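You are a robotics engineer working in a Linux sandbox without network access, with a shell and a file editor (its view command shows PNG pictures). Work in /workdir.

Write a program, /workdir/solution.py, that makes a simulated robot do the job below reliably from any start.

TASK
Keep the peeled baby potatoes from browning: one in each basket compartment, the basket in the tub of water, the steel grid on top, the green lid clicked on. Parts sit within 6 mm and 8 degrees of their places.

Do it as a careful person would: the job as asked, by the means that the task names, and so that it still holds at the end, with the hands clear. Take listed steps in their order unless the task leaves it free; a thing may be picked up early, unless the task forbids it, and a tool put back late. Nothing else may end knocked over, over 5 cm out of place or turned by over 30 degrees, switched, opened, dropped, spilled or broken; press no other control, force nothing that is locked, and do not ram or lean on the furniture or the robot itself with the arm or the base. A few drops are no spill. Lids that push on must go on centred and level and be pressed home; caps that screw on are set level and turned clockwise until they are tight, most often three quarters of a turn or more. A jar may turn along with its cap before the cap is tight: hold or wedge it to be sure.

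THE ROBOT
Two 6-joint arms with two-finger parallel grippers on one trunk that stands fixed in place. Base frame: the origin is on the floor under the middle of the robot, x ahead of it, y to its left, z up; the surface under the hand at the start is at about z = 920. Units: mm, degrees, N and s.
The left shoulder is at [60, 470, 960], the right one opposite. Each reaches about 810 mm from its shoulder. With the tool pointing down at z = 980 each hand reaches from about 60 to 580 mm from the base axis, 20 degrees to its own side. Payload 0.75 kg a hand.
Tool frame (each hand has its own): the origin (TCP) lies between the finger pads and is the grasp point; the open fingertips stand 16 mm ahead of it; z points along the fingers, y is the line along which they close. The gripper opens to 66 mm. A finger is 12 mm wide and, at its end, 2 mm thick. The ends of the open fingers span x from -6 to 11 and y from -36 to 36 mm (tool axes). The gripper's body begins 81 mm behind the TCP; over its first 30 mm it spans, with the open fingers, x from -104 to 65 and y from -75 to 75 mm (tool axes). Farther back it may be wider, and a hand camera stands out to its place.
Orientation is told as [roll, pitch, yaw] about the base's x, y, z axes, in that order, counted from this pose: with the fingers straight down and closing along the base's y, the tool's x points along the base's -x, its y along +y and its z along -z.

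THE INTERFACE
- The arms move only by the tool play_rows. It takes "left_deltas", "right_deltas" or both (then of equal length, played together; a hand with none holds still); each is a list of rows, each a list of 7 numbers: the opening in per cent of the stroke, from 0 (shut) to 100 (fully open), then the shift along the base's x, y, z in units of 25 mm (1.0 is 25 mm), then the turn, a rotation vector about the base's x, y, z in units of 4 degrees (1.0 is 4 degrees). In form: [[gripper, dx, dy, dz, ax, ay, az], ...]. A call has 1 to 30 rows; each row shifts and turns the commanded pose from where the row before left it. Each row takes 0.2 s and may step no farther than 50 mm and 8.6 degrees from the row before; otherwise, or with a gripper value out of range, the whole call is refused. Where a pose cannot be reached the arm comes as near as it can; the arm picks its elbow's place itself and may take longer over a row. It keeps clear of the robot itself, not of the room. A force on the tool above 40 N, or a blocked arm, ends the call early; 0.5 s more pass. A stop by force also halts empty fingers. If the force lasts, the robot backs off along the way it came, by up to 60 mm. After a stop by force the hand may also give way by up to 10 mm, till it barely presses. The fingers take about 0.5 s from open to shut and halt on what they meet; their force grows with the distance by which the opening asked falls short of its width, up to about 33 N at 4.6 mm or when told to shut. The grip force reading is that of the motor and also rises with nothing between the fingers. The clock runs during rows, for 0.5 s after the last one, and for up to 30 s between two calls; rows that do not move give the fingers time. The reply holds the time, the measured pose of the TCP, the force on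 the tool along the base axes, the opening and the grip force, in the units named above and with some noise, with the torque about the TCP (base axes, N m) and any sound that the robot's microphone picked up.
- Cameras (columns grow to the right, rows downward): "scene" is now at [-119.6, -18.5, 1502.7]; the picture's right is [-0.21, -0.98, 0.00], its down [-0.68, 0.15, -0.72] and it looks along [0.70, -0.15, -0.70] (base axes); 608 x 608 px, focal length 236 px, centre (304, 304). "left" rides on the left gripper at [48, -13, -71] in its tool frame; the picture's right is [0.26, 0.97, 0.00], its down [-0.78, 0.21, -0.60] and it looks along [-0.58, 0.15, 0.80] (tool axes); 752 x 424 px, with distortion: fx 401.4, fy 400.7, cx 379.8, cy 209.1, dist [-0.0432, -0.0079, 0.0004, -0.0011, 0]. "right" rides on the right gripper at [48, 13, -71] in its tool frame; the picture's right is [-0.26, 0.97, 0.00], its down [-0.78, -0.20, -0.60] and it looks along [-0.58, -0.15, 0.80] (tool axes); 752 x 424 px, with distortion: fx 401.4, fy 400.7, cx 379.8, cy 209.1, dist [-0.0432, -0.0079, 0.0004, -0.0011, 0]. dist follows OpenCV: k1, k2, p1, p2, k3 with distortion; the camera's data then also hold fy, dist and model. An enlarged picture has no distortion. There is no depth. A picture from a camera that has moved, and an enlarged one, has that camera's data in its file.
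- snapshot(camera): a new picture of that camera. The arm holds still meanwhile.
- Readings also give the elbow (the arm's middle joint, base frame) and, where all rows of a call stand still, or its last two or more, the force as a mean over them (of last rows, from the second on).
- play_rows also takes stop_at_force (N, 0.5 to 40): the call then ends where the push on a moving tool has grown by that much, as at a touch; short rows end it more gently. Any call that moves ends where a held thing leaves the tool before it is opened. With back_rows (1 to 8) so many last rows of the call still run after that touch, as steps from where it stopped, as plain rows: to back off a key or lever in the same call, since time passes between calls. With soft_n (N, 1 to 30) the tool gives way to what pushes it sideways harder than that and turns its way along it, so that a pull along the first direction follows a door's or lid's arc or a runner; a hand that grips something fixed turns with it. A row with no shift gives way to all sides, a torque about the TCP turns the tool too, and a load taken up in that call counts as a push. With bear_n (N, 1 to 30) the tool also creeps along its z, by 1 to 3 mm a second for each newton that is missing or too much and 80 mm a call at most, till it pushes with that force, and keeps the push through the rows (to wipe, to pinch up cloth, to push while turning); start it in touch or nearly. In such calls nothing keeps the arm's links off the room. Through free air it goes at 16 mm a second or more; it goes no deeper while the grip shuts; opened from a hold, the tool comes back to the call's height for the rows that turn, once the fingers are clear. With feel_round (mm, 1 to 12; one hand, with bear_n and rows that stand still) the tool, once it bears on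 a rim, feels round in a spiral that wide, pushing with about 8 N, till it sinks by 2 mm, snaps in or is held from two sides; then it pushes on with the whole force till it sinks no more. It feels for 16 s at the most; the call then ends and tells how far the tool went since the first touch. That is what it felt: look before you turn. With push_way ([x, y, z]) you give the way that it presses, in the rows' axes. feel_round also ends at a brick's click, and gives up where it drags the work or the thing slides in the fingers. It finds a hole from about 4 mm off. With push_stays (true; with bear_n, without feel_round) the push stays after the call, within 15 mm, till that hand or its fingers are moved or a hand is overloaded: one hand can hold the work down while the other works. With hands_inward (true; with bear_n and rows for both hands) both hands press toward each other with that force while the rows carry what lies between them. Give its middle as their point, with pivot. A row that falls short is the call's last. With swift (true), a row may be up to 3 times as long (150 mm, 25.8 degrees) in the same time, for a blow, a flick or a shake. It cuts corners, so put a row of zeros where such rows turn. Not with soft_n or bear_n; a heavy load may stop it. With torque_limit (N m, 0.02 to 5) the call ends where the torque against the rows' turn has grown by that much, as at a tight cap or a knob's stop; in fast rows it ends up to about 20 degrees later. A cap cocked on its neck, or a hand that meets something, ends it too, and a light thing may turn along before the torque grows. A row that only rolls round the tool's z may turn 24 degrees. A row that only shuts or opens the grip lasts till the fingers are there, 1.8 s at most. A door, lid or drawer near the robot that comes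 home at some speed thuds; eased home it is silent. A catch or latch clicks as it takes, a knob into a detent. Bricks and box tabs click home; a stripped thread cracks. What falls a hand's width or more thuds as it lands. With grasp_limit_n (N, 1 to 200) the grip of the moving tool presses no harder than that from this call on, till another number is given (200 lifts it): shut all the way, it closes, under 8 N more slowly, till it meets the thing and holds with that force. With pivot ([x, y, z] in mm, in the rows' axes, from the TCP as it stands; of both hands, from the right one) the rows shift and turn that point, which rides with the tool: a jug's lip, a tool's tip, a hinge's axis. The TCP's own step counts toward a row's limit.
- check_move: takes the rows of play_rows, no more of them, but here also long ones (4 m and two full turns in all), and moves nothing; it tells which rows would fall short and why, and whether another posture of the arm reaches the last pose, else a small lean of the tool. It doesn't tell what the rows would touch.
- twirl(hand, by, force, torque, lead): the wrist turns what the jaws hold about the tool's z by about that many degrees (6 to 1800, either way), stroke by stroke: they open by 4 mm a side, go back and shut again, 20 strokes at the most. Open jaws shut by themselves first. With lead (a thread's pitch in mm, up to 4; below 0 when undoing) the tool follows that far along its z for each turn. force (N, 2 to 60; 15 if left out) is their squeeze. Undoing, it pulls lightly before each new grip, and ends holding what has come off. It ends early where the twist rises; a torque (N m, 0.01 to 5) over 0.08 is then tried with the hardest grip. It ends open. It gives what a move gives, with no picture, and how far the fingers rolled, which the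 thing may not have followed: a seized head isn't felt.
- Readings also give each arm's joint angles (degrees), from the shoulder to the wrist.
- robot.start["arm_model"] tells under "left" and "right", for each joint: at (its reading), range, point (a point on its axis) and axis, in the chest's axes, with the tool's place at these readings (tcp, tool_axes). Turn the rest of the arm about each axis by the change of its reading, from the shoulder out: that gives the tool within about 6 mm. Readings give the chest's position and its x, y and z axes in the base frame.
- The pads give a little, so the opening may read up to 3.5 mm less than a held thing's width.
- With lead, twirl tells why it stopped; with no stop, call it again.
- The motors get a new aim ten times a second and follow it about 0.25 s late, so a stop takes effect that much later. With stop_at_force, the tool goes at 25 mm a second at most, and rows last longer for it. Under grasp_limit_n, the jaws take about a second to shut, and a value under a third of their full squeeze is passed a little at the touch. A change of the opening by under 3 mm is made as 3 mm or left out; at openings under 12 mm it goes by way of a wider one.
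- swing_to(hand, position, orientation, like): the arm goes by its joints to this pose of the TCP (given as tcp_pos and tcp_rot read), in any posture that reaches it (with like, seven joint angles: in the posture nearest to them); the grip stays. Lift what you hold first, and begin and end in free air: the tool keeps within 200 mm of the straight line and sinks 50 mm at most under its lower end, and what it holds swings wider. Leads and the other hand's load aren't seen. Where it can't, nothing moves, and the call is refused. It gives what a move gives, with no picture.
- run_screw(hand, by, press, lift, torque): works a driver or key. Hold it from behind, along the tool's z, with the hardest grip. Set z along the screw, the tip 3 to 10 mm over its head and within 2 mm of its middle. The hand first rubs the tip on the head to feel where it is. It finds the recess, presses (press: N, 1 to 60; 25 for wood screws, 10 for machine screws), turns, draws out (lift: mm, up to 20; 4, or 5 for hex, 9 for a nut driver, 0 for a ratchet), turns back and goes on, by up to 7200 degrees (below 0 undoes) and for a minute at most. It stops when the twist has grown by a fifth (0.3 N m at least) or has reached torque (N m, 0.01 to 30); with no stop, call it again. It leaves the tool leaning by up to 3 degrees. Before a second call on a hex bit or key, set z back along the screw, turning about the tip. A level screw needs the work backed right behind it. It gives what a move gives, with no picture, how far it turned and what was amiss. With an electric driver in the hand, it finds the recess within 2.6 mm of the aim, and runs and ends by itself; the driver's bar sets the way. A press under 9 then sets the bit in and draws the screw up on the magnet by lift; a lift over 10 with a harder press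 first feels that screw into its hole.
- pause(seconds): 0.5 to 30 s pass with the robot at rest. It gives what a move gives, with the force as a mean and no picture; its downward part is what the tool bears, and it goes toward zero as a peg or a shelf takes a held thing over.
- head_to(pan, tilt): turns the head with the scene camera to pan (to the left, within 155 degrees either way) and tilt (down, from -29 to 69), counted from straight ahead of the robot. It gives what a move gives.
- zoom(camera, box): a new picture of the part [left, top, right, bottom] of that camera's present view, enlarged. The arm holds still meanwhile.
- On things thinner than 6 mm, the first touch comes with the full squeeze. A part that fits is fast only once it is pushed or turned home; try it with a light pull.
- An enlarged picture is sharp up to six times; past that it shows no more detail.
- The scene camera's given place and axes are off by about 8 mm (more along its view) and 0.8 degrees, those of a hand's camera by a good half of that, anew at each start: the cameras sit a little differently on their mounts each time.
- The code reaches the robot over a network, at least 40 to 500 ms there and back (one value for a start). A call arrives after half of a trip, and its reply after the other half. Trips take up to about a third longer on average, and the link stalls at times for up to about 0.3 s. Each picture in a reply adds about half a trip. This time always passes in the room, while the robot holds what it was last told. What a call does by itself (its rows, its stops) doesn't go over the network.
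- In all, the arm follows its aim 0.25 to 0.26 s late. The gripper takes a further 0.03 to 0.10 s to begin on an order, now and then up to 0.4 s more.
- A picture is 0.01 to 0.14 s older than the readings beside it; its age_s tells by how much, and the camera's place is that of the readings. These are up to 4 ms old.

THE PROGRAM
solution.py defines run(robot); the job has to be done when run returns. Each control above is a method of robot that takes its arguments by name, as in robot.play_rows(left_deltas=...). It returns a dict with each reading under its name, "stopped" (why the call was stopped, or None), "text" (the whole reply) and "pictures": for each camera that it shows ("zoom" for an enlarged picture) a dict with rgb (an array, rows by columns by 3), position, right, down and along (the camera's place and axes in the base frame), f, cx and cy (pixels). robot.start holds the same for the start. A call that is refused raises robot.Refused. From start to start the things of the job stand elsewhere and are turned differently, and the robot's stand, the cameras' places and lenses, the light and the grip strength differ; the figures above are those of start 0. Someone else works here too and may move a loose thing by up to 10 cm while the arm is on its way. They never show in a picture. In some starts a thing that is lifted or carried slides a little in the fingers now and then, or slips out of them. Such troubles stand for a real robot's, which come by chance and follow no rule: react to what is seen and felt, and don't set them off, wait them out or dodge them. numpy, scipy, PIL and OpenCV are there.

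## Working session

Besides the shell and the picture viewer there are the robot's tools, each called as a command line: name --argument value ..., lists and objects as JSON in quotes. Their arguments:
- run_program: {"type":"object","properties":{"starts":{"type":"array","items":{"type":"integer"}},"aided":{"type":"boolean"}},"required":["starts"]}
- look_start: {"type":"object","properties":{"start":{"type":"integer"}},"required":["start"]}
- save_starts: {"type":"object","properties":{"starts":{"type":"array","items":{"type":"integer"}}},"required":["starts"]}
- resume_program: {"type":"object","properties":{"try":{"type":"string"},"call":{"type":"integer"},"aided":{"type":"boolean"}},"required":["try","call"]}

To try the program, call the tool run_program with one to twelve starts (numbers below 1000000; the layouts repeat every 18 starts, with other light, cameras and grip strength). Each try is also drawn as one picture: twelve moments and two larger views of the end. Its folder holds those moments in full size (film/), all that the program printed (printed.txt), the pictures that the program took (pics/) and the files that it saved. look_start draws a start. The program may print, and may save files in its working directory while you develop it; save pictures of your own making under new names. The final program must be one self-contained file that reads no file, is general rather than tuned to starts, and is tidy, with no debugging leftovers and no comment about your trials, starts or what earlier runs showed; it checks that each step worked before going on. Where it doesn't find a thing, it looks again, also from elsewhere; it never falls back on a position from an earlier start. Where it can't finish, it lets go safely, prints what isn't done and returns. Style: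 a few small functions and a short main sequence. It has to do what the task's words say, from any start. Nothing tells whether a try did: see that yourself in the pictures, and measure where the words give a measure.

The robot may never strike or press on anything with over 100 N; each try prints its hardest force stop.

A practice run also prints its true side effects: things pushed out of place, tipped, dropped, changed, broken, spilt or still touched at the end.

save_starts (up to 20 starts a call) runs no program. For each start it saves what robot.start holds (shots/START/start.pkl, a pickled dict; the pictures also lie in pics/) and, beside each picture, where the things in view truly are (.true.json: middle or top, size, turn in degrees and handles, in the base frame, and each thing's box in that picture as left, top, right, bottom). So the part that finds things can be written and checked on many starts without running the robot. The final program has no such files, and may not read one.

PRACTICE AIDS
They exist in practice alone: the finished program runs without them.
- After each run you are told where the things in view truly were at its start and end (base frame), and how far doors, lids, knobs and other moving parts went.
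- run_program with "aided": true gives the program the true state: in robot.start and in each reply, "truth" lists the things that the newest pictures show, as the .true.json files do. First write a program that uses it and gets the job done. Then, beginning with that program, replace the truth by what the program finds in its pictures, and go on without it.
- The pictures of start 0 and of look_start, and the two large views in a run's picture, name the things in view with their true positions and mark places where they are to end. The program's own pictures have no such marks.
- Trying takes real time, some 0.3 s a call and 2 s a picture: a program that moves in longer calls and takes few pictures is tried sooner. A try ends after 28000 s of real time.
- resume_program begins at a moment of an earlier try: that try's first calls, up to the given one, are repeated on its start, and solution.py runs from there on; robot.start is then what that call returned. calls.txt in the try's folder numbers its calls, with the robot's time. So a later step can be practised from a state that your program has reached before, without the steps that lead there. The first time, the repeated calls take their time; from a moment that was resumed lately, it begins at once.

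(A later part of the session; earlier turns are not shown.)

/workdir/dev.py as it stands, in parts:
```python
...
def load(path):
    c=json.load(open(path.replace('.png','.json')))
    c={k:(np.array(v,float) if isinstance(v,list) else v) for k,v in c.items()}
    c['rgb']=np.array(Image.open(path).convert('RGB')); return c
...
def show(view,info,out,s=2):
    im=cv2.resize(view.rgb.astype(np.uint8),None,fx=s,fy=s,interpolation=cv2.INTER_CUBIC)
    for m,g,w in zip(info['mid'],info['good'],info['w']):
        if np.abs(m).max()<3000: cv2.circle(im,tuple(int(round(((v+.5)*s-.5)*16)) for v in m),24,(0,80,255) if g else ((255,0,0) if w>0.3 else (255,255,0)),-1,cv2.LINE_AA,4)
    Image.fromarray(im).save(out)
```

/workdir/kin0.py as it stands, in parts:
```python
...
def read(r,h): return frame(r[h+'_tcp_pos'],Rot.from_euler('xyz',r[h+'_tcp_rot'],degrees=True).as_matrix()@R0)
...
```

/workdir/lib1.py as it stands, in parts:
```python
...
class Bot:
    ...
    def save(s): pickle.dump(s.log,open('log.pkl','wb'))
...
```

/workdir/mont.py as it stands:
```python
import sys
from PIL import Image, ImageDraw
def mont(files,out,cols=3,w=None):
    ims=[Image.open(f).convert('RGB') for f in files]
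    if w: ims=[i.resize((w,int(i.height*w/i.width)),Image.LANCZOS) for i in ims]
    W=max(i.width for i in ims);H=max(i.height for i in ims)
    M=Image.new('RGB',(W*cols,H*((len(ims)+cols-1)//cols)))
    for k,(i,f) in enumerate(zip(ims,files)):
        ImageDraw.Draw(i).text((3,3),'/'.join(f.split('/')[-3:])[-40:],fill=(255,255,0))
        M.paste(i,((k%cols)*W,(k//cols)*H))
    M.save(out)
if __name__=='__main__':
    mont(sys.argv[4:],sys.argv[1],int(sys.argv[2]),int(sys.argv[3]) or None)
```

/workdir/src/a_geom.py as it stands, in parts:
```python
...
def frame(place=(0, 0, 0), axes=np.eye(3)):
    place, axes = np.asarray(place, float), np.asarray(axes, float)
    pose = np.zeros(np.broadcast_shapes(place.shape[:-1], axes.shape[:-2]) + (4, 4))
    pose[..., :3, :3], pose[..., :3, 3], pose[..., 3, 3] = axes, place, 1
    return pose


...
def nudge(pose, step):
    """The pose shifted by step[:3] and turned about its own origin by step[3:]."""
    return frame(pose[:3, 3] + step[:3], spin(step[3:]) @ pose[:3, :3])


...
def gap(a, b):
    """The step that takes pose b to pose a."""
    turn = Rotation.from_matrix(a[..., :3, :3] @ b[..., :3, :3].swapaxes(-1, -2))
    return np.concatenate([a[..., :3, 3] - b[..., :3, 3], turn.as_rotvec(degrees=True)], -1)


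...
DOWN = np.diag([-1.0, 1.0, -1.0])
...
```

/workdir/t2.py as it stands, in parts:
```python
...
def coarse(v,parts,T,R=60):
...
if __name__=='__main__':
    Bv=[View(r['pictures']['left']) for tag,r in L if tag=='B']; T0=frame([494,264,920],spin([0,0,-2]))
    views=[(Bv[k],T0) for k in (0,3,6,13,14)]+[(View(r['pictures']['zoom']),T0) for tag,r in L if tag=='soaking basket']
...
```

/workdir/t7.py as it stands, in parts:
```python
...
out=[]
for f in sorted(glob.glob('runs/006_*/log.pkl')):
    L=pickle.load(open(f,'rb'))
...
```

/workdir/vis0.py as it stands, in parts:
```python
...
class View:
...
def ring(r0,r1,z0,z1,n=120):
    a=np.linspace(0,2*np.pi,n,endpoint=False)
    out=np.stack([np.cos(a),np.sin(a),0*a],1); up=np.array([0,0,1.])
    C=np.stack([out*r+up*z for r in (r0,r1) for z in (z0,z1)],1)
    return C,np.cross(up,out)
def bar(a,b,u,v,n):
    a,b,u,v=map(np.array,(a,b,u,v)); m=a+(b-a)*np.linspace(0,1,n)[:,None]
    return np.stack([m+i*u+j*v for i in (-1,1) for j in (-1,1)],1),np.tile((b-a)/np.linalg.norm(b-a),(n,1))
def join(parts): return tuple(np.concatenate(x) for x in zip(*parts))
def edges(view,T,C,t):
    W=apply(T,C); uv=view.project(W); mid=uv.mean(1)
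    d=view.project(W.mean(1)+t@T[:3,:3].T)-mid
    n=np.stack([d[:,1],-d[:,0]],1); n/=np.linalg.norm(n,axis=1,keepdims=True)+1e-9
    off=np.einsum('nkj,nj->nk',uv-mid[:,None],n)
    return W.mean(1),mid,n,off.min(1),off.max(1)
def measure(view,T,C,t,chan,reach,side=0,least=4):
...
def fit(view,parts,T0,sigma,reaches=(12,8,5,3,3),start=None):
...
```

View /workdir/tmp/a.png

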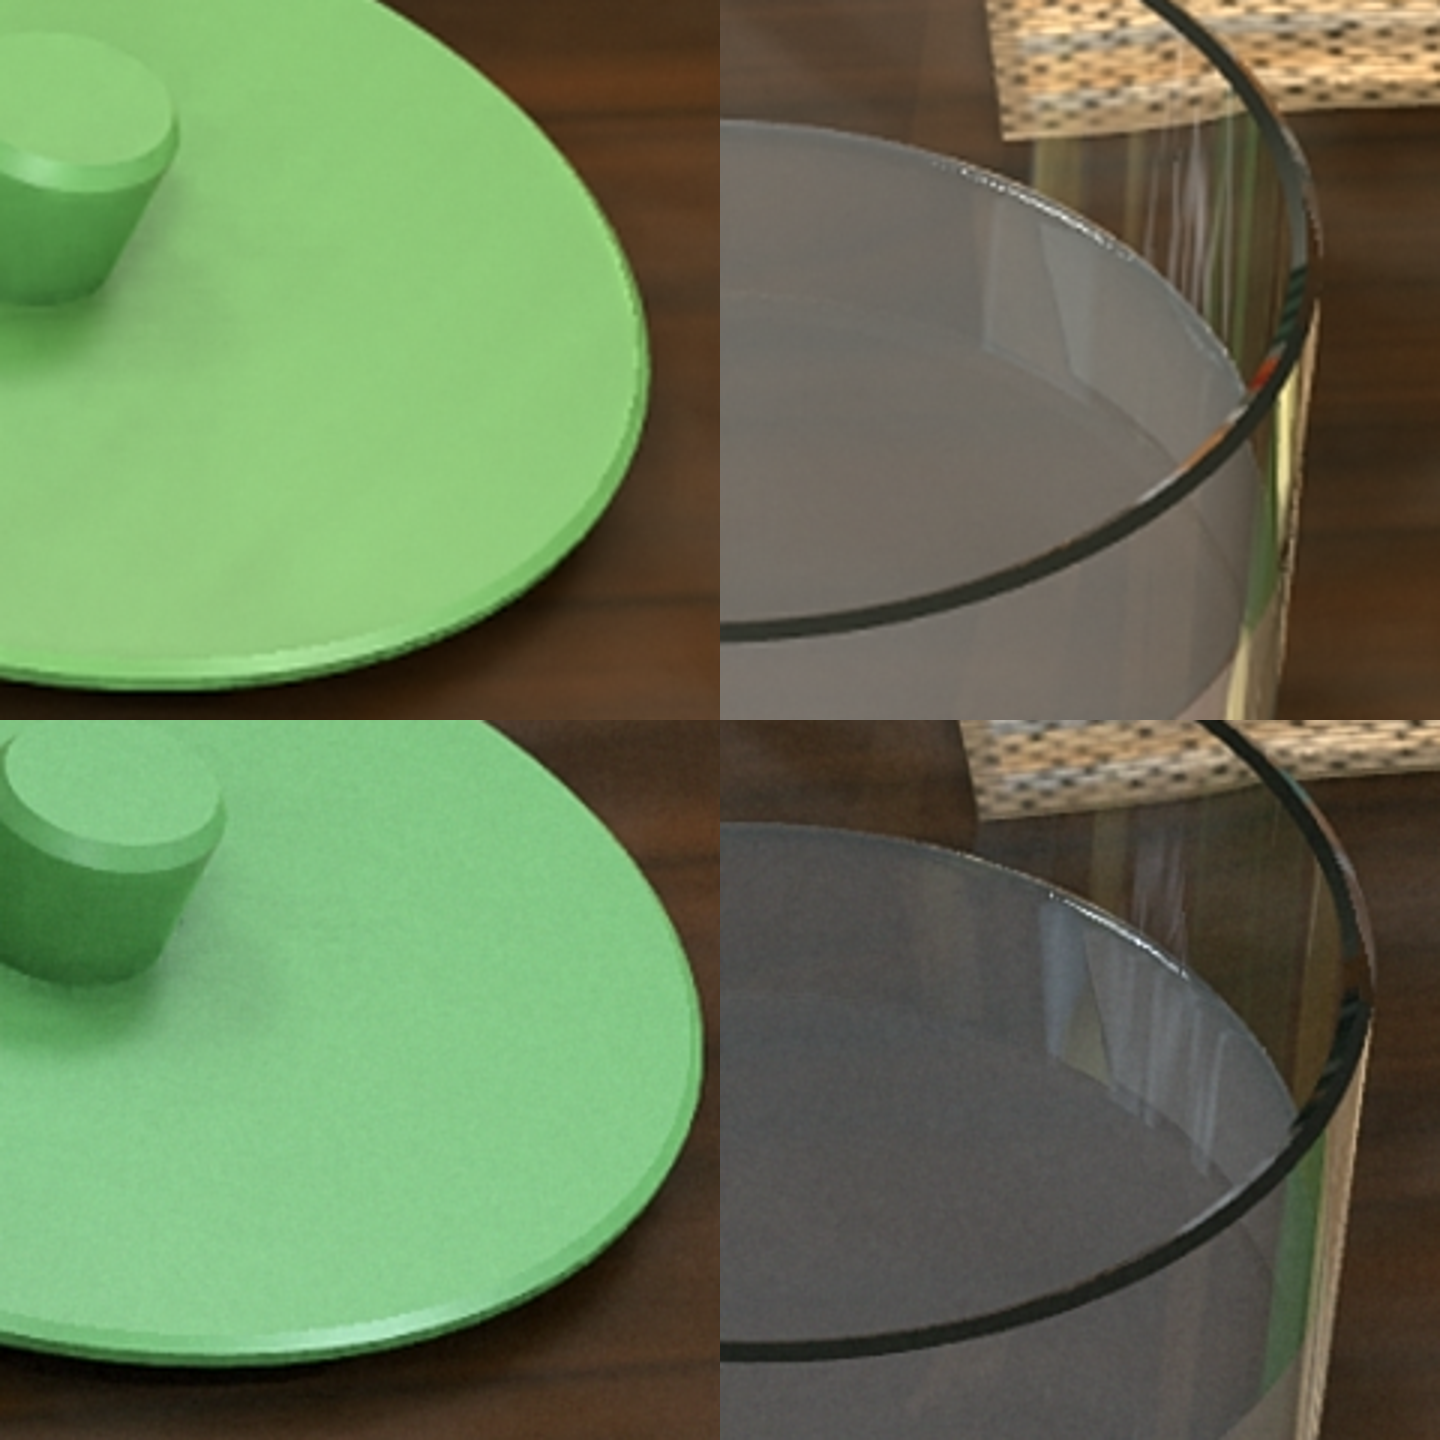

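View /workdir/tmp/b.png

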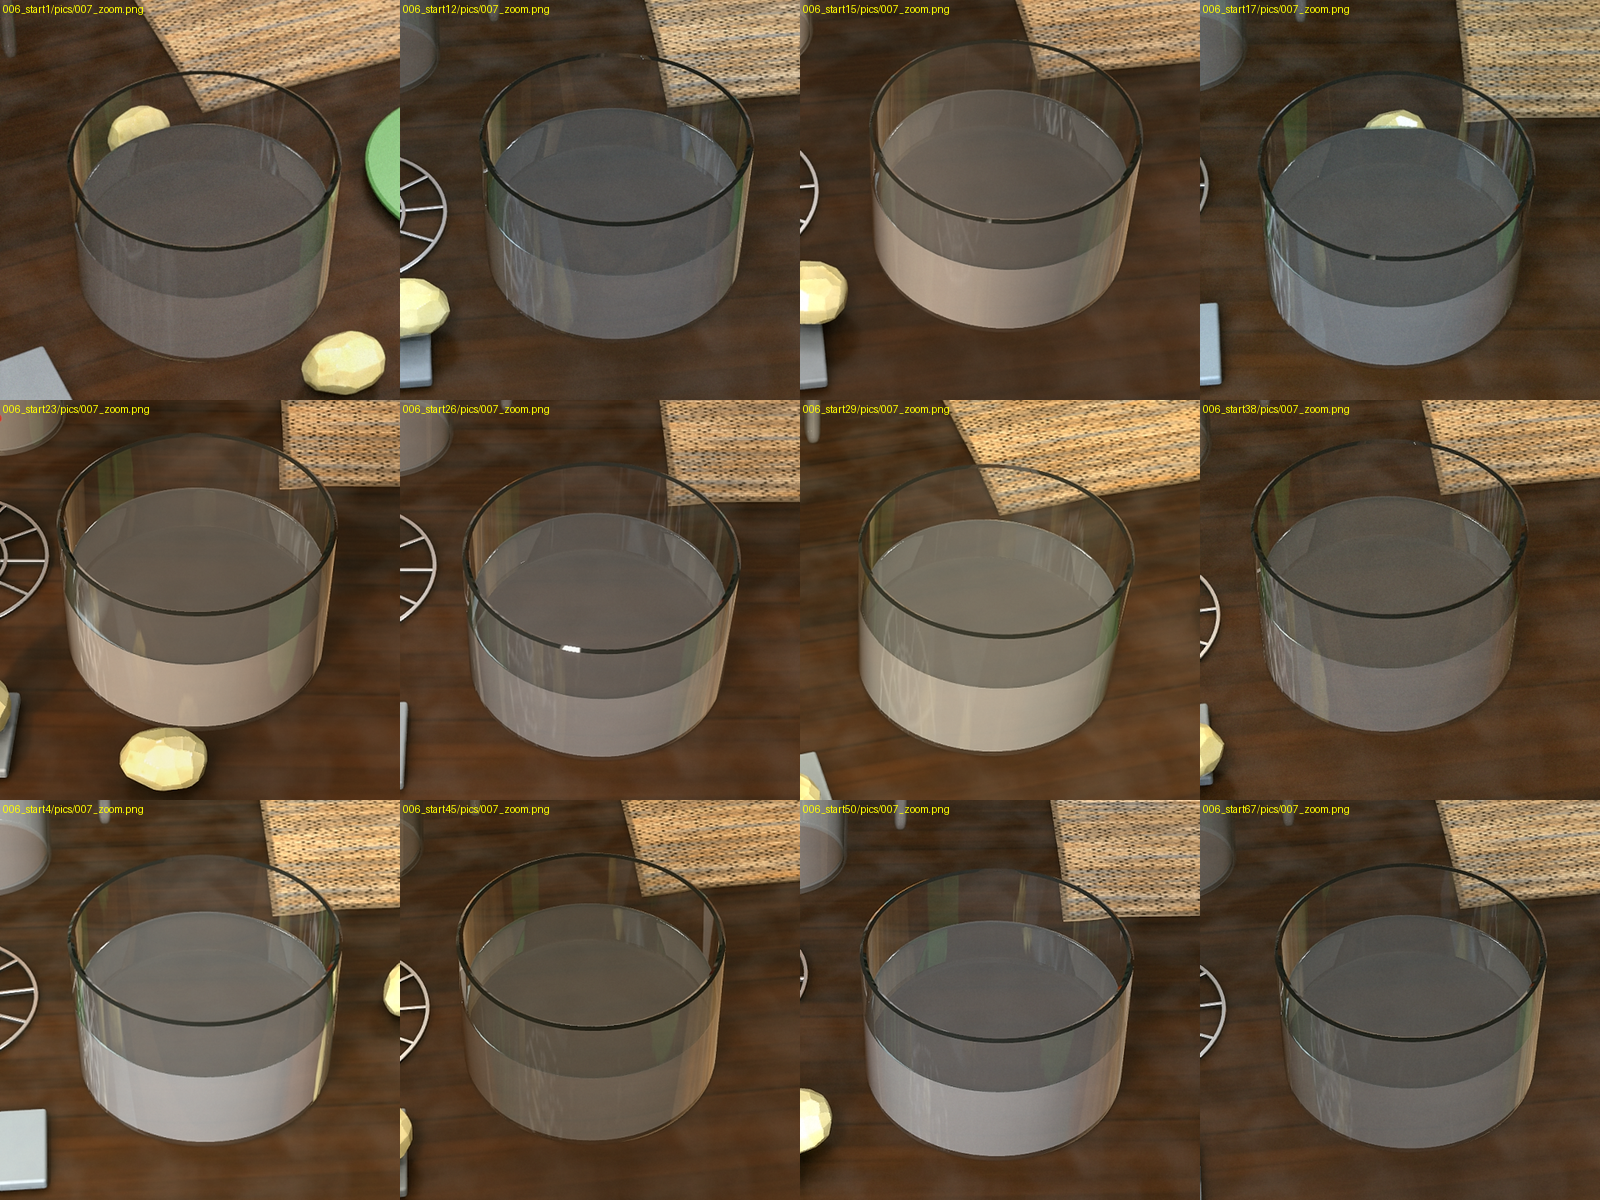

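```bash
cd /workdir; cat > t8.py <<'EOF'
from dev import *; from vis0 import *
import t2
from t2 import coarse
np.set_printoptions(precision=2,suppress=True,linewidth=190)
D=pickle.load(open('tmp/cal.pkl','rb'))
def tub(g,sides=(0,)):
    return [(*ring(g[0],g[1],g[2],g[2]),'rim',sd) for sd in sides]+[(*ring(g[3],g[3],g[4],g[4]),'steel',-1),(*ring(g[5],g[5],g[6],g[6]),'steel',-1)]
def lid(g,sides=(0,)):
    C,t=ring(g[0],g[0],g[1],g[2])
    return [(C,t,'green',-1),(*ring(g[3],g[3],36,36,30),'lit',-1)]
M={'basket':(t2.basket,np.array([69,43,48,69,73,4,48,1.5,24,40,56,2,3.])),'grid':(t2.grid,np.array([66.5,1.5,38.5,41,9.2,12.6])),
   'tub':(tub,np.array([79,82,100,79,55,79,3.])),'lid':(lid,np.array([85,11,14,14.]))}
# water level scan
Z,P=D[7]; v=Z['tub']
for zw in range(40,72,4):
    _,_,_,sh,w,_=measure(v,P['tub'],*ring(79,79,zw,zw),'steel',4,-1,2); print(zw,w.sum().round(1),np.median(sh[w>.5]) if (w>.5).any() else 0)
for n in ('tub','lid'):
  for Z,P in D:
    T,i=fit(Z[n],M[n][0](M[n][1]),P[n],[20,20,20,6,6,.01],(10,8,6,4,3,3)); print(n,gap(T,P[n]),round(i['frac'],2),round(i['rms'],2))
  show(Z[n],i,f'tmp/{n}.png',1)
EOF
python3 t8.py; python3 mont.py tmp/a.png 2 0 tmp/tub.png tmp/lid.png
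```

```text
40 24.3 -0.55864103930071
44 25.3 -0.6196915730834007
48 28.0 -0.6281019039452076
52 35.1 0.0018566623330116272
56 81.0 -1.6001916266977787
60 21.8 -0.8187459856271744
64 21.7 -1.4127470422536135
68 24.0 -0.9263234958052635
tub [-3.15 -1.75 -1.19 -1.2  -0.13  0.  ] 0.34 0.55
tub [-1.71  1.34 -1.07  0.4  -0.23 -0.  ] 0.34 0.53
tub [-2.4   0.07 -2.77 -0.14  0.03 -0.  ] 0.41 0.55
tub [-4.92 -2.    1.79 -1.19 -0.58 -0.  ] 0.31 0.46
tub [-2.7  -1.42 -0.75 -0.79 -0.07 -0.  ] 0.36 0.51
tub [ 1.33 -1.46 -3.97 -0.22 -0.05 -0.  ] 0.39 0.54
tub [-6.35  0.14  5.69 -0.32 -0.82 -0.  ] 0.39 0.52
tub [-4.99 -0.18  5.28 -0.11 -0.89  0.  ] 0.4 0.44
tub [ 0.43 -1.19 -3.43 -0.25 -0.04 -0.  ] 0.37 0.45
tub [-9.06 -0.15  7.15 -0.23 -0.88 -0.  ] 0.39 0.47
tub [ 3.61 -0.28 -5.45 -0.7  -3.67 -0.  ] 0.26 0.54
lid [-9.18 -0.65 -3.93 -0.08  0.12  0.  ] 0.81 0.3
lid [-5.74 -0.62 -3.49 -0.02  0.22 -0.  ] 0.81 0.23
lid [-8.82 -0.35 -2.99 -0.09  0.29 -0.  ] 0.82 0.3
lid [-10.04   0.39  -2.76  -0.09   0.33  -0.  ] 0.81 0.26
lid [-5.43 -0.02 -3.43 -0.09  0.24 -0.  ] 0.81 0.22
lid [-3.99 -0.95 -4.59 -0.    0.18  0.  ] 0.81 0.29
lid [-3.85 -0.8  -4.63  0.02  0.24 -0.  ] 0.81 0.27
lid [-2.58 -0.73 -4.49 -0.01  0.19 -0.  ] 0.81 0.29
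lid [-6.45 -1.53 -3.1  -0.08  0.24 -0.  ] 0.81 0.28
lid [-7.55  0.02 -3.41 -0.04  0.3  -0.  ] 0.81 0.26
lid [-11.85   0.63  -2.85  -0.07   0.18  -0.  ] 0.81 0.24
```

```bash
cd /workdir; cat > t8.py <<'EOF'
from dev import *; from vis0 import *
import t2
from scipy.sparse import lil_matrix
np.set_printoptions(precision=2,suppress=True,linewidth=190)
D=pickle.load(open('tmp/cal.pkl','rb'))
def tub(g,sides=(0,)):
    return [(*ring(g[0],g[1],g[2],g[2]),'rim',sd) for sd in sides]+[(*ring(g[3],g[3],g[4],g[4]),'steel',-1),(*ring(g[5],g[5],g[6],g[6]),'steel',-1)]
def lid(g,sides=(0,)):
    C,t=ring(g[0],g[0],g[1],g[2])
    return [(C,t,'green',-1)]
def basket(g,sides=(0,)): return t2.basket(g,sides)[:-1]
M={'basket':(basket,np.array([69,43,48,69,73,4,48,1.5,24,40,56,2,3.])),'grid':(t2.grid,np.array([66.5,1.5,38.5,41,9.2,12.6])),
   'tub':(tub,np.array([79,82,100,79,55,79,3.])),'lid':(lid,np.array([85,8,10.]))}
names=list(M); G={n:M[n][1].copy() for n in names}
off=np.cumsum([0]+[len(G[n]) for n in names]); ng=off[-1]
X=np.zeros((len(D),6+12)); g=np.concatenate([G[n] for n in names]); g0=g.copy()
def pose(k,j,x):
    Z,P=D[k]; n=names[j]; cam=Z[n].pose[:3,3]
    o=x[6+3*j:][:3]
    return nudge(frame(cam),x[:6])@frame(-cam)@nudge(P[n],np.r_[o[:2],0,0,0,o[2]])
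for it,reach in enumerate((14,8,4,3,2,2)):
    H=np.zeros((ng+X.size,)*2); b=np.zeros(ng+X.size); tot=[]
    for k,(Z,P) in enumerate(D):
        for j,n in enumerate(names):
            v=Z[n]; gj=g[off[j]:off[j+1]]; T=pose(k,j,X[k]); sides=(-1,1) if it>2 else (0,)
            ms=[]
            for C,t,chn,sd in M[n][0](gj,sides):
                _,mid,nn,lo,hi=edges(v,T,C,t); _,mid,nn,sh,w,ins=measure(v,T,C,t,chn,reach if n in('lid','tub') else min(reach,4),sd,4)
                ms.append((mid+nn*((lo if sd<0 else hi if sd>0 else (lo+hi)/2)+sh)[:,None],w))
            def res(gj,x):
                T=pose(k,j,x); out=[]
                for (C,t,chn,sd),(e,w) in zip(M[n][0](gj,sides),ms):
                    _,mid,nn,lo,hi=edges(v,T,C,t); out.append(((e-mid)*nn).sum(1)-(lo if sd<0 else hi if sd>0 else (lo+hi)/2))
                return np.concatenate(out)
            r=res(gj,X[k]); w=np.concatenate([m[1] for m in ms])/(1+(r/max(.6,reach/3))**2)**2
            idx=list(range(off[j],off[j+1]))+[ng+18*k+i for i in list(range(6))+[6+3*j,7+3*j,8+3*j]]
            J=[(res(gj+e*.01,X[k])-r)/.01 for e in np.eye(len(gj))]+[(res(gj,X[k]+np.eye(18)[i]*.01)-r)/.01 for i in list(range(6))+[6+3*j,7+3*j,8+3*j]]
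            J=np.array(J).T; H[np.ix_(idx,idx)]+=J.T@(w[:,None]*J); b[idx]-=J.T@(w*r); tot.append(np.sqrt((w*r*r).sum()/w.sum()))
    sig=np.r_[np.full(ng,1.5),np.tile(np.r_[20,20,20,2,2,2,[.3,.3,3]*4],len(D))]; cur=np.r_[g-g0,X.ravel()]
    d=np.linalg.solve(H+np.diag(sig**-2),b-cur/sig**2); g=g+d[:ng]; X+=d[ng:].reshape(X.shape)
    print(it,np.reshape(tot,(-1,4)).mean(0))
for j,n in enumerate(names): print(n,g[off[j]:off[j+1]])
print(X)
EOF
time python3 t8.py
```

```text
0 [1.11 0.99 3.34 3.97]
1 [0.53 1.69 1.06 0.62]
2 [0.41 0.72 0.57 0.25]
3 [0.47 0.65 0.46 0.22]
4 [0.3  0.39 0.32 0.2 ]
5 [0.28 0.37 0.31 0.2 ]
basket [69.07 44.14 49.22 68.74 72.56  5.28 49.33  1.5  23.98 40.06 56.02  2.07  3.47]
grid [66.24  5.19 38.4  40.49  9.16 12.64]
tub [78.18 81.51 99.66 78.22 59.52 80.6   6.1 ]
lid [84.94  7.81  9.77]
[[-4.91 13.01 -0.97 -0.18 -0.1  -0.96  0.01 -0.06  0.35  0.01  0.04 -0.07 -0.02 -0.07 -0.68  0.    0.09  0.1 ]
 [-3.25  7.5  -0.14 -0.17 -0.05 -0.59  0.12  0.22  0.05 -0.15 -0.02  0.08  0.02 -0.01 -0.22  0.01 -0.19  0.22]
 [-5.33 10.46  1.02 -0.18  0.01 -0.87  0.07  0.15 -0.21  0.02  0.1  -0.6  -0.12 -0.21 -0.55  0.03 -0.03  0.95]
 [-6.44 12.24  1.28 -0.19  0.01 -0.99 -0.11 -0.11 -0.15  0.08 -0.02  0.4   0.11  0.17 -1.48 -0.08 -0.04  0.91]
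 [-4.34  7.27 -0.5  -0.17 -0.09 -0.56  0.29 -0.11 -0.15 -0.3   0.03  0.1  -0.17 -0.18 -0.58  0.18  0.25  1.  ]
 [-1.68  7.1  -0.42 -0.16 -0.01 -0.5   0.1   0.11  0.31 -0.12  0.09  0.37  0.04 -0.    0.88 -0.02 -0.19  0.45]
 [-2.81  5.61 -0.47 -0.09 -0.03 -0.44  0.12  0.37 -0.13 -0.1  -0.27  0.14 -0.08 -0.08 -0.65  0.06 -0.02  0.57]
 [-2.44  4.14  0.19 -0.1   0.01 -0.29  0.3   0.47 -0.33 -0.47 -0.54 -0.39  0.09 -0.21 -1.04  0.09  0.28  0.23]
 [-3.58  8.58  0.99 -0.21  0.01 -0.64  0.07  0.24 -0.36 -0.16  0.29 -1.19  0.18 -0.24 -0.34 -0.09 -0.29  0.51]
 [-5.26  9.51  0.98 -0.15 -0.   -0.73  0.17  0.32 -0.31 -0.14  0.15  0.33 -0.   -0.42 -0.87 -0.03 -0.04  0.52]
 [-5.72 13.91 -0.74 -0.2  -0.11 -1.07 -0.13 -0.23 -0.04  0.08 -0.11  0.08  0.11 -0.02 -0.74 -0.06  0.37  1.16]]
real	0m8.277s
user	0m8.043s
sys	0m0.320s
```

```bash
cd /workdir; python3 - <<'EOF'
from PIL import Image
ims=[]
for s in (4,12):
    a=Image.open(f'runs/006_start{s}/pics/006_zoom.png').crop((130,200,370,460)).resize((720,780),Image.BICUBIC)
    b=Image.open(f'runs/006_start{s}/pics/005_zoom.png').crop((110,190,410,515)).resize((720,780),Image.BICUBIC)
    ims+=[a,b]
M=Image.new('RGB',(1440,780))
for k,i in enumerate(ims[:2]): M.paste(i,(k%2*720,k//2*780))
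M.save('tmp/a.png')
EOF
```

```text
(no output)
```

View /workdir/tmp/a.png

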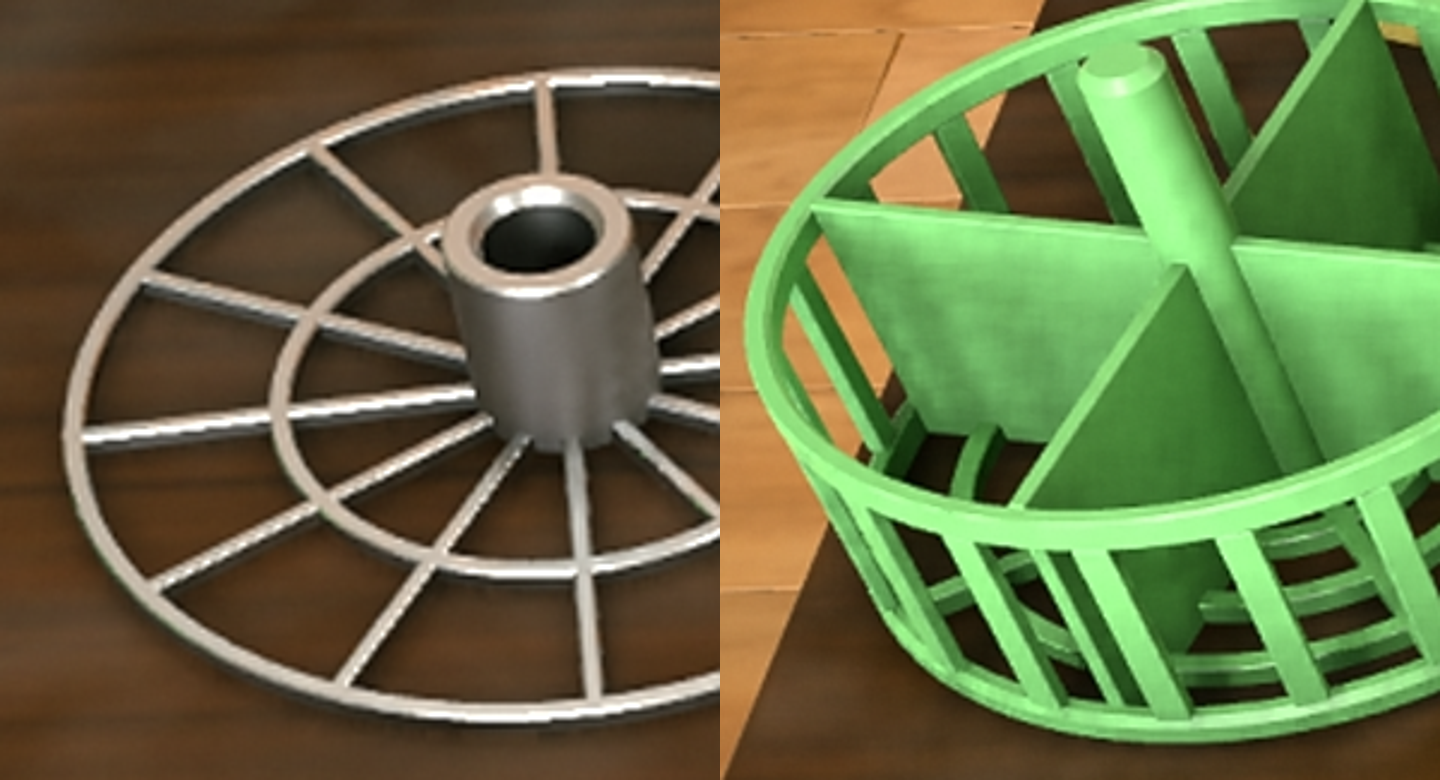

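```bash
cd /workdir; cat > t8.py <<'EOF'
from dev import *; from vis0 import *
import t2,glob
from t2 import coarse
np.set_printoptions(precision=2,suppress=True,linewidth=190)
D=pickle.load(open('tmp/cal.pkl','rb'))
def tub(g,sides=(0,)):
    return [(*ring(g[0],g[1],g[2],g[2]),'rim',sd) for sd in sides]+[(*ring(g[3],g[3],g[4],g[4]),'steel',-1),(*ring(g[5],g[5],g[6],g[6]),'steel',-1)]
def lid(g,sides=(0,)):
    return [(*ring(g[0],g[0],g[1],g[2]),'green',-1),(*ring(g[3],g[3],g[4],g[4],30),'lit',-1)]
def basket(g,sides=(0,)):
    P=[]
    for sd in sides:
        P+=[(*ring(g[0],g[1],g[2],g[3]),'green',sd),(*ring(g[4],g[5],g[6],g[7]),'green',sd)]
        for r in (24,40,56): P+=[(*ring(r-2,r+2,g[6],g[8],60),'green',sd)]
        P+=[(*join([bar(d*12+[0,0,g[9]],d*66+[0,0,g[9]],np.cross(d,[0,0,1.5]),[0,0,0],16) for d in np.array([[1.,0,0],[0,1,0],[-1,0,0],[0,-1,0]])]),'lit',sd)]
    return P+[(*ring(g[10],g[10],g[11],g[11],20),'lit',-1)]
def grid(g,sides=(0,)):
    P=[]
    for sd in sides: P+=[(*ring(g[0],g[1],g[2],g[3]),'steel',sd),(*ring(g[4],g[5],g[2],g[3],60),'steel',sd),(*ring(g[6],g[7],g[8],g[8],30),'steel',sd)]
    return P
M={'basket':(basket,np.array([69,73,43,48,69,73,0.5,4,3,48,5,86.])),'grid':(grid,np.array([66.5,69,3,4,38.5,41,9.2,12.6,28])),
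   'tub':(tub,np.array([78.5,81.5,100,78,59,80,6.])),'lid':(lid,np.array([85,8,10.,14,36]))}
names=list(M); G={n:M[n][1].copy() for n in names}
off=np.cumsum([0]+[len(G[n]) for n in names]); ng=off[-1]
X=np.zeros((len(D),6+12)); g=np.concatenate([G[n] for n in names]); g0=g.copy()
HV=[]
for f,(Z,P) in zip(sorted(glob.glob('runs/006_*/log.pkl')),D):
    L=pickle.load(open(f,'rb')); 
    l=[View(r['pictures']['left']) for t,r in L if t=='L']; rr=[View(r['pictures']['right']) for t,r in L if t=='R']
    for vs,n,idx in ((l,'basket',(0,3)),(l,'grid',(4,)),(rr,'lid',(1,)),(rr,'tub',(-2,))):
        for i in idx:
            v=vs[i]; m=M[n][0](G[n]); T,inf=fit(v,m,P[n],[20,20,20,6,6,5],(10,8,6,4,3,3),coarse(v,m,P[n]))
            print(n,round(inf['frac'],2),end=' | ')
            if inf['frac']>(.3 if n=='tub' else .45): HV.append([v,names.index(n),T])
    print()
def pose(k,j,x):
    Z,P=D[k]; n=names[j]; cam=Z[n].pose[:3,3]; o=x[6+3*j:][:3]
    return nudge(frame(cam),x[:6])@frame(-cam)@nudge(P[n],np.r_[o[:2],0,0,0,o[2]])
def lin(v,j,pf,nx,reach,sides):
    n=names[j]; gj=g[off[j]:off[j+1]]; T=pf(np.zeros(nx)); ms=[]
    for C,t,chn,sd in M[n][0](gj,sides):
        _,mid,nn,lo,hi=edges(v,T,C,t); _,mid,nn,sh,w,ins=measure(v,T,C,t,chn,reach,sd,4)
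        ms.append((mid+nn*((lo if sd<0 else hi if sd>0 else (lo+hi)/2)+sh)[:,None],w))
    def res(gj,x):
        T=pf(x); out=[]
        for (C,t,chn,sd),(e,w) in zip(M[n][0](gj,sides),ms):
            _,mid,nn,lo,hi=edges(v,T,C,t); out.append(((e-mid)*nn).sum(1)-(lo if sd<0 else hi if sd>0 else (lo+hi)/2))
        return np.concatenate(out)
    z=np.zeros(nx); r=res(gj,z); w=np.concatenate([m[1] for m in ms])/(1+(r/max(.6,reach/3))**2)**2
    J=np.array([(res(gj+e*.01,z)-r)/.01 for e in np.eye(len(gj))]+[(res(gj,e*.01)-r)/.01 for e in np.eye(nx)]).T
    return J.T@(w[:,None]*J),-J.T@(w*r),np.sqrt((w*r*r).sum()/w.sum())
for it,reach in enumerate((14,8,4,3,3,2,2)):
    N=ng+X.size+6*len(HV); H=np.zeros((N,N)); b=np.zeros(N); tot=[]; sides=(-1,1) if it>2 else (0,)
    for k,(Z,P) in enumerate(D):
        for j,n in enumerate(names):
            sel=list(range(6))+[6+3*j,7+3*j,8+3*j]
            h,bb,e=lin(Z[n],j,lambda d:pose(k,j,X[k]+np.eye(18)[sel].T@d),9,reach if j>1 else min(reach,4),sides)
            idx=list(range(off[j],off[j+1]))+[ng+18*k+i for i in sel]; H[np.ix_(idx,idx)]+=h; b[idx]+=bb; tot.append(e)
    for k,(v,j,T) in enumerate(HV):
        h,bb,e=lin(v,j,lambda d:nudge(T,d),6,min(reach,3),sides)
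        idx=list(range(off[j],off[j+1]))+[ng+X.size+6*k+i for i in range(6)]; H[np.ix_(idx,idx)]+=h; b[idx]+=bb
    sg=np.full(ng,1.5); sg[[11,off[1]+8,off[2]+2,off[3]+4]]=0.03
    sig=np.r_[sg,np.tile(np.r_[20,20,20,2,2,2,[.3,.3,3]*4],len(D)),np.full(6*len(HV),3)]; cur=np.r_[g-g0,X.ravel(),np.zeros(6*len(HV))]
    d=np.linalg.solve(H+np.diag(sig**-2),b-cur/sig**2); g=g+d[:ng]; X+=d[ng:ng+X.size].reshape(X.shape)
    for k,hv in enumerate(HV): hv[2]=nudge(hv[2],d[ng+X.size+6*k:][:6])
    print(it,np.reshape(tot,(-1,4)).mean(0))
for j,n in enumerate(names): print(n,g[off[j]:off[j+1]])
print(X.mean(0),X.std(0),sep='\n')
EOF
time python3 t8.py
```

```text
basket 0.56 | basket 0.75 | grid 0.94 | lid 0.93 | tub 0.48 | 
basket 0.57 | basket 0.74 | grid 0.91 | lid 0.92 | tub 0.33 | 
basket 0.57 | basket 0.76 | grid 0.96 | lid 0.89 | tub 0.44 | 
basket 0.56 | basket 0.75 | grid 0.93 | lid 0.75 | tub 0.49 | 
basket 0.56 | basket 0.71 | grid 0.91 | lid 0.9 | tub 0.53 | 
basket 0.54 | basket 0.74 | grid 0.88 | lid 0.91 | tub 0.52 | 
basket 0.59 | basket 0.75 | grid 0.95 | lid 0.91 | tub 0.44 | 
basket 0.58 | basket 0.73 | grid 0.94 | lid 0.87 | tub 0.44 | 
basket 0.59 | basket 0.75 | grid 0.9 | lid 0.9 | tub 0.43 | 
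basket 0.56 | basket 0.74 | grid 0.9 | lid 0.81 | tub 0.47 | 
basket 0.58 | basket 0.77 | grid 0.98 | lid 0.9 | tub 0.48 | 
0 [0.77 1.1  4.07 3.97]
1 [0.51 0.95 1.09 0.8 ]
2 [0.47 0.4  0.51 0.26]
3 [0.56 0.53 0.42 0.22]
4 [0.4  0.31 0.41 0.22]
5 [0.28 0.24 0.32 0.2 ]
6 [0.28 0.24 0.32 0.2 ]
basket [68.94 72.99 44.55 49.55 68.73 72.81  0.45  5.63  3.97 49.69  5.2  86.  ]
grid [66.08 68.66  2.3   2.96 38.14 40.72  9.1  12.69 28.01]
tub [78.33 81.16 99.97 78.43 59.78 81.91  8.38]
lid [84.96  8.01  9.95 13.96 36.01]
[-4.44  8.58 -0.16 -0.15 -0.05 -0.67  0.01  0.   -0.12  0.11  0.    0.15 -0.19 -0.03 -0.03  0.07  0.03  0.81]
[1.29 3.11 0.73 0.04 0.04 0.25 0.16 0.2  0.23 0.22 0.25 0.4  0.1  0.16 0.22 0.09 0.22 0.31]
real	0m25.442s
user	0m24.209s
sys	0m1.269s
```

```bash
cd /workdir; python3 mont.py tmp/a.png 4 400 runs/006_start*/pics/009_zoom.png; python3 - <<'EOF'
import glob,sys
sys.path.insert(0,'.')
from mont import mont
fs=[sorted(glob.glob(d+'/pics/*_left.png'))[-1] for d in sorted(glob.glob('runs/006_start*'))]
mont(fs,'tmp/b.png',3,520)
EOF
```

```text
(no output)
```

View /workdir/tmp/a.png

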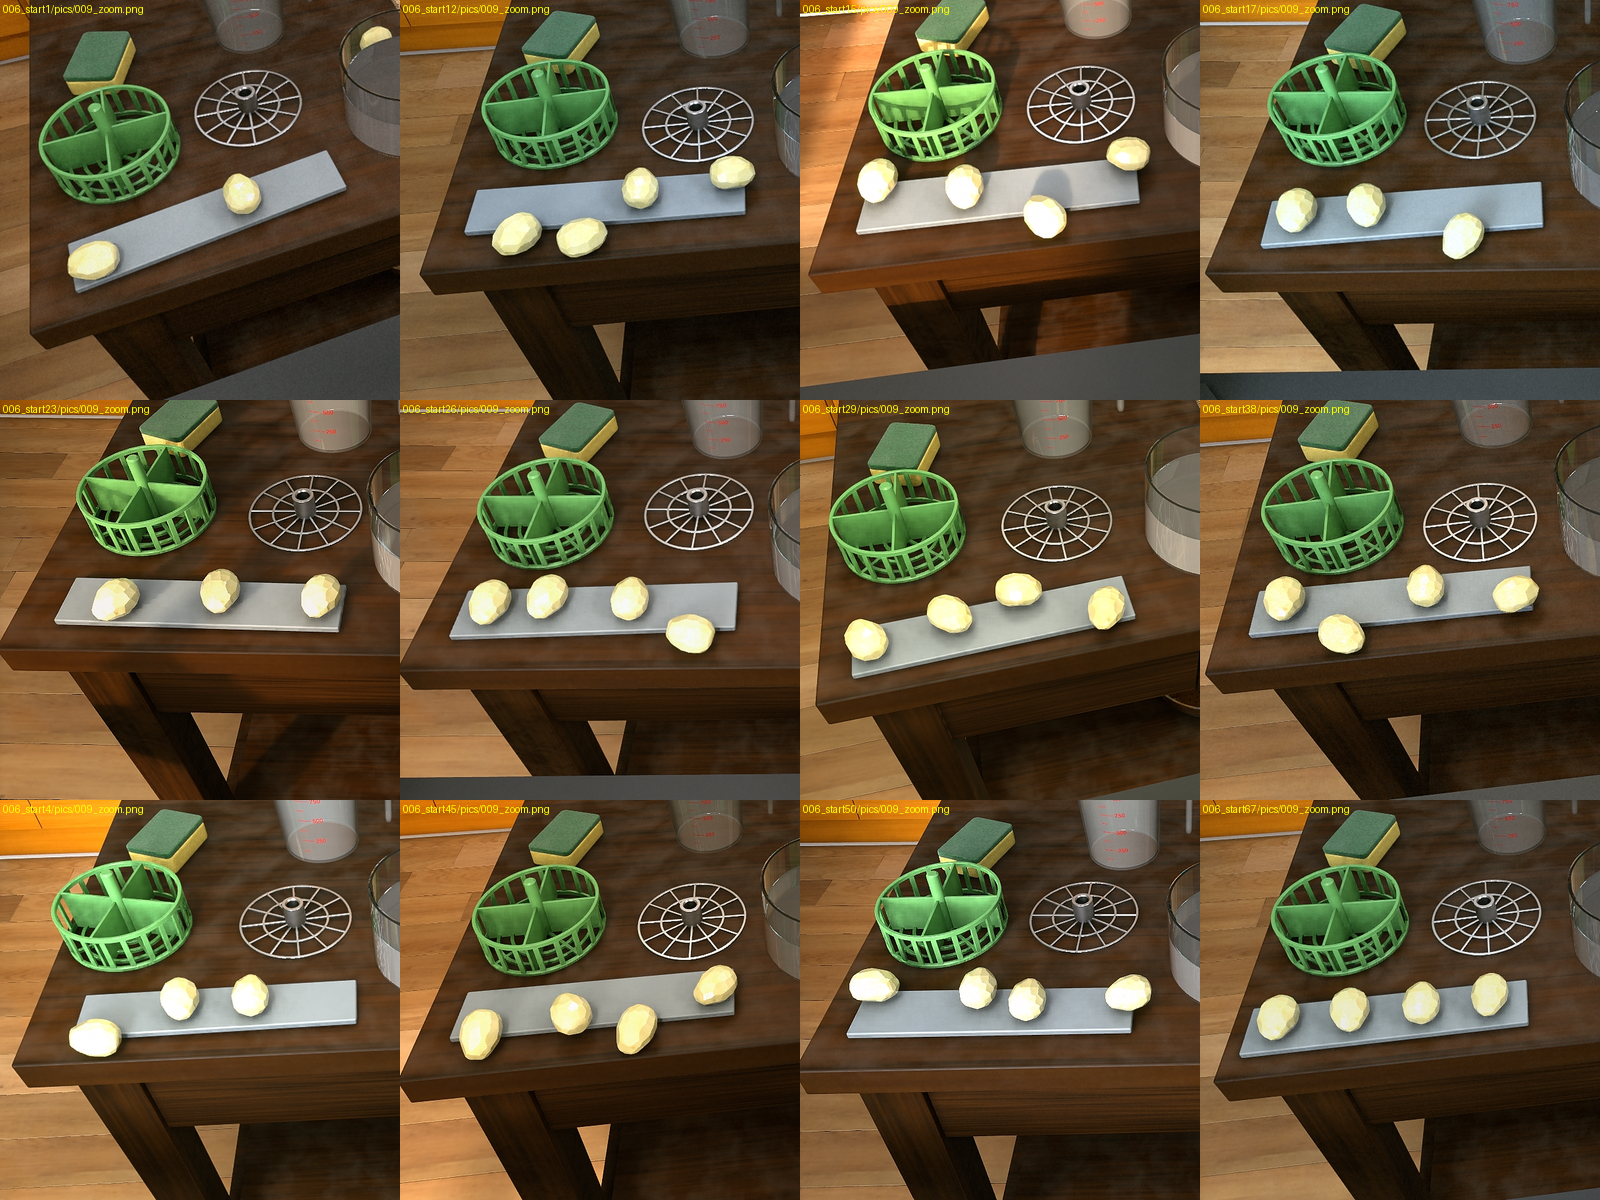

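View /workdir/tmp/b.png

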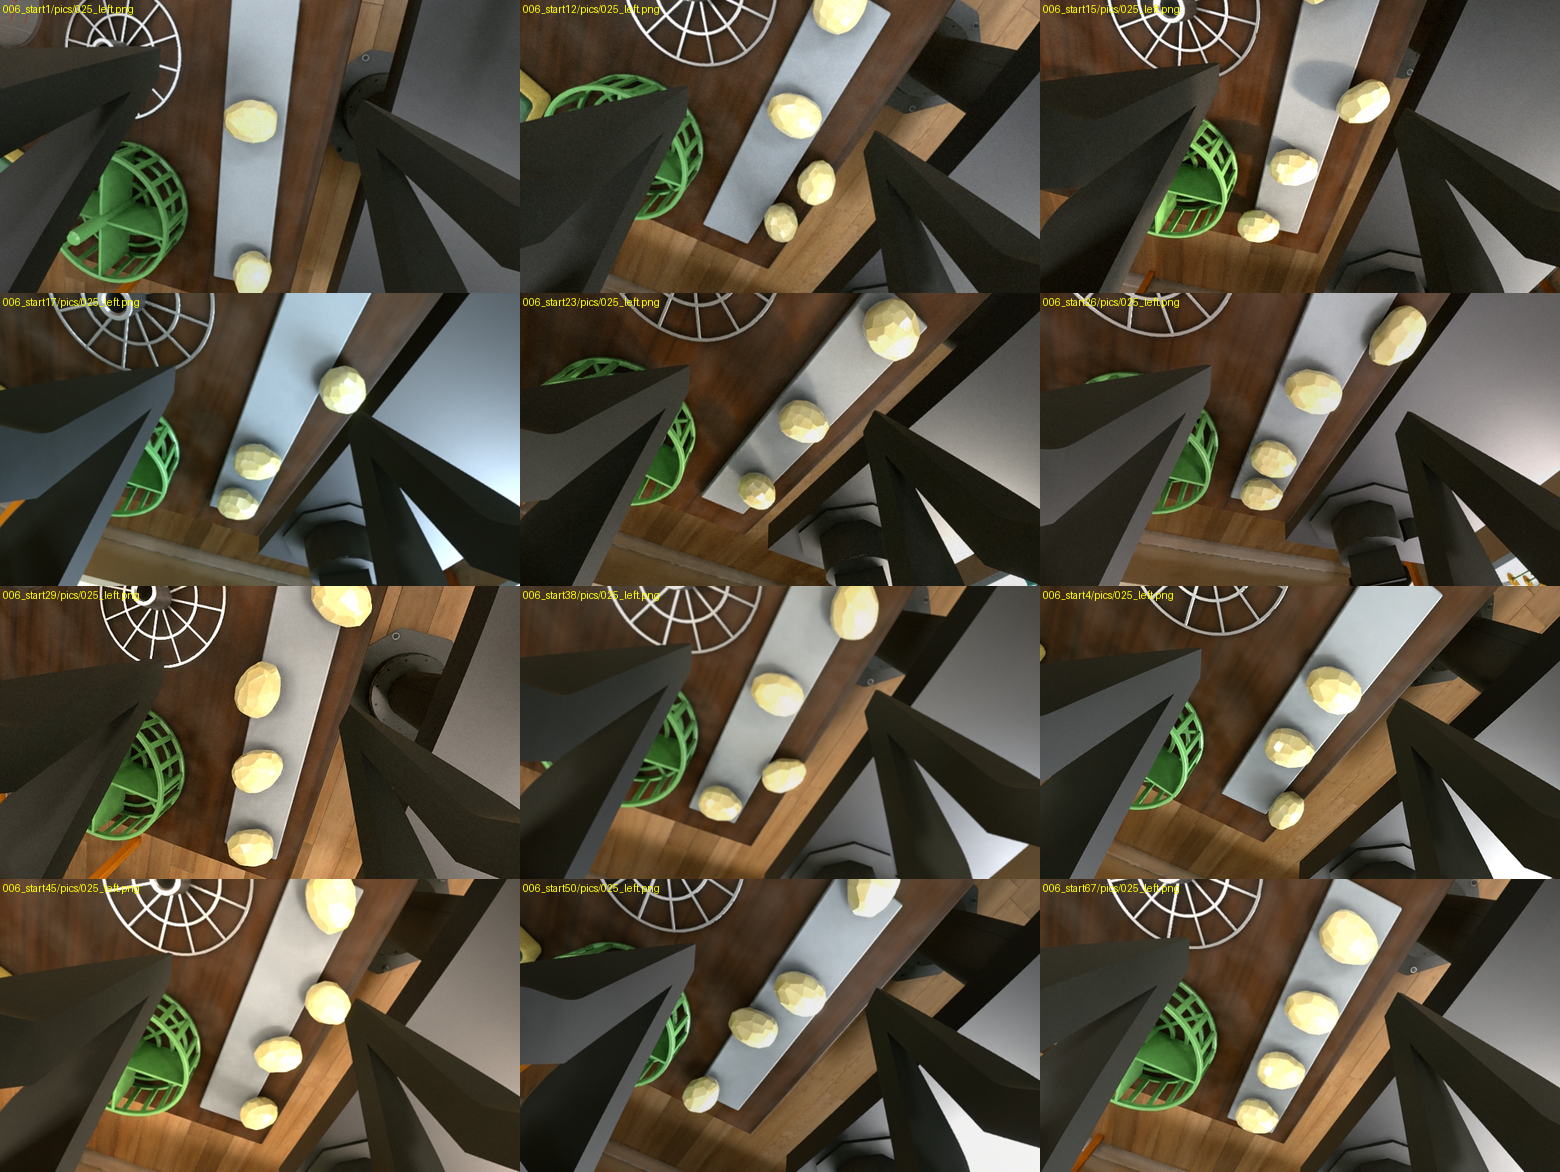

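```bash
cd /workdir; ls runs/005_start7/pics | grep png | tr '\n' ' '; cat > t9.py <<'EOF'
from dev import *
exec(open('src/a_geom.py').read())
from vis0 import View
L=pickle.load(open('runs/005_start7/log.pkl','rb'))
last={}
k=0
for tag,r in L:
    last.update(r)
    if 'zoom' in r.get('pictures',{}):
        T=frame(last['left_tcp_pos'],Rotation.from_euler('xyz',last['left_tcp_rot'],degrees=True).as_matrix()@DOWN)
        print(k,tag,T[:3,3].round(),np.round(last['left_tcp_rot']),last['left_width']); k+=1
EOF
python3 t9.py; python3 mont.py tmp/a.png 3 560 runs/005_start7/pics/0{49,62,67}_zoom.png
```

```text
000_left.png 000_right.png 000_scene.png 004_zoom.png 005_zoom.png 006_zoom.png 007_zoom.png 009_left.png 012_left.png 014_left.png 017_left.png 020_left.png 022_left.png 024_left.png 028_left.png 031_left.png 035_left.png 039_left.png 042_left.png 046_left.png 048_left.png 049_zoom.png 051_left.png 054_left.png 056_left.png 058_left.png 061_left.png 062_zoom.png 064_left.png 067_zoom.png 071_left.png 073_left.png 075_left.png 078_left.png 080_left.png 083_right.png 085_right.png 088_right.png 090_right.png 093_right.png 096_right.png 099_right.png 101_right.png 0 soaking basket [ 280.  472. 1162.] [-1.  0.  0.] 66.1
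1 steel sinker grid [ 280.  472. 1162.] [-1.  0.  0.] 66.1
2 glass soaking tub [ 280.  472. 1162.] [-1.  0.  0.] 66.1
3 soaking tub lid [ 280.  472. 1162.] [-1.  0.  0.] 66.1
4 zoom [ 495.  287. 1070.] [  0.  43. 135.] 66.1
5 zoom [505.  98. 988.] [  0.  39. 120.] 66.1
6 zoom [ 299.  249. 1152.] [ -0.  49. 111.] 66.1
```

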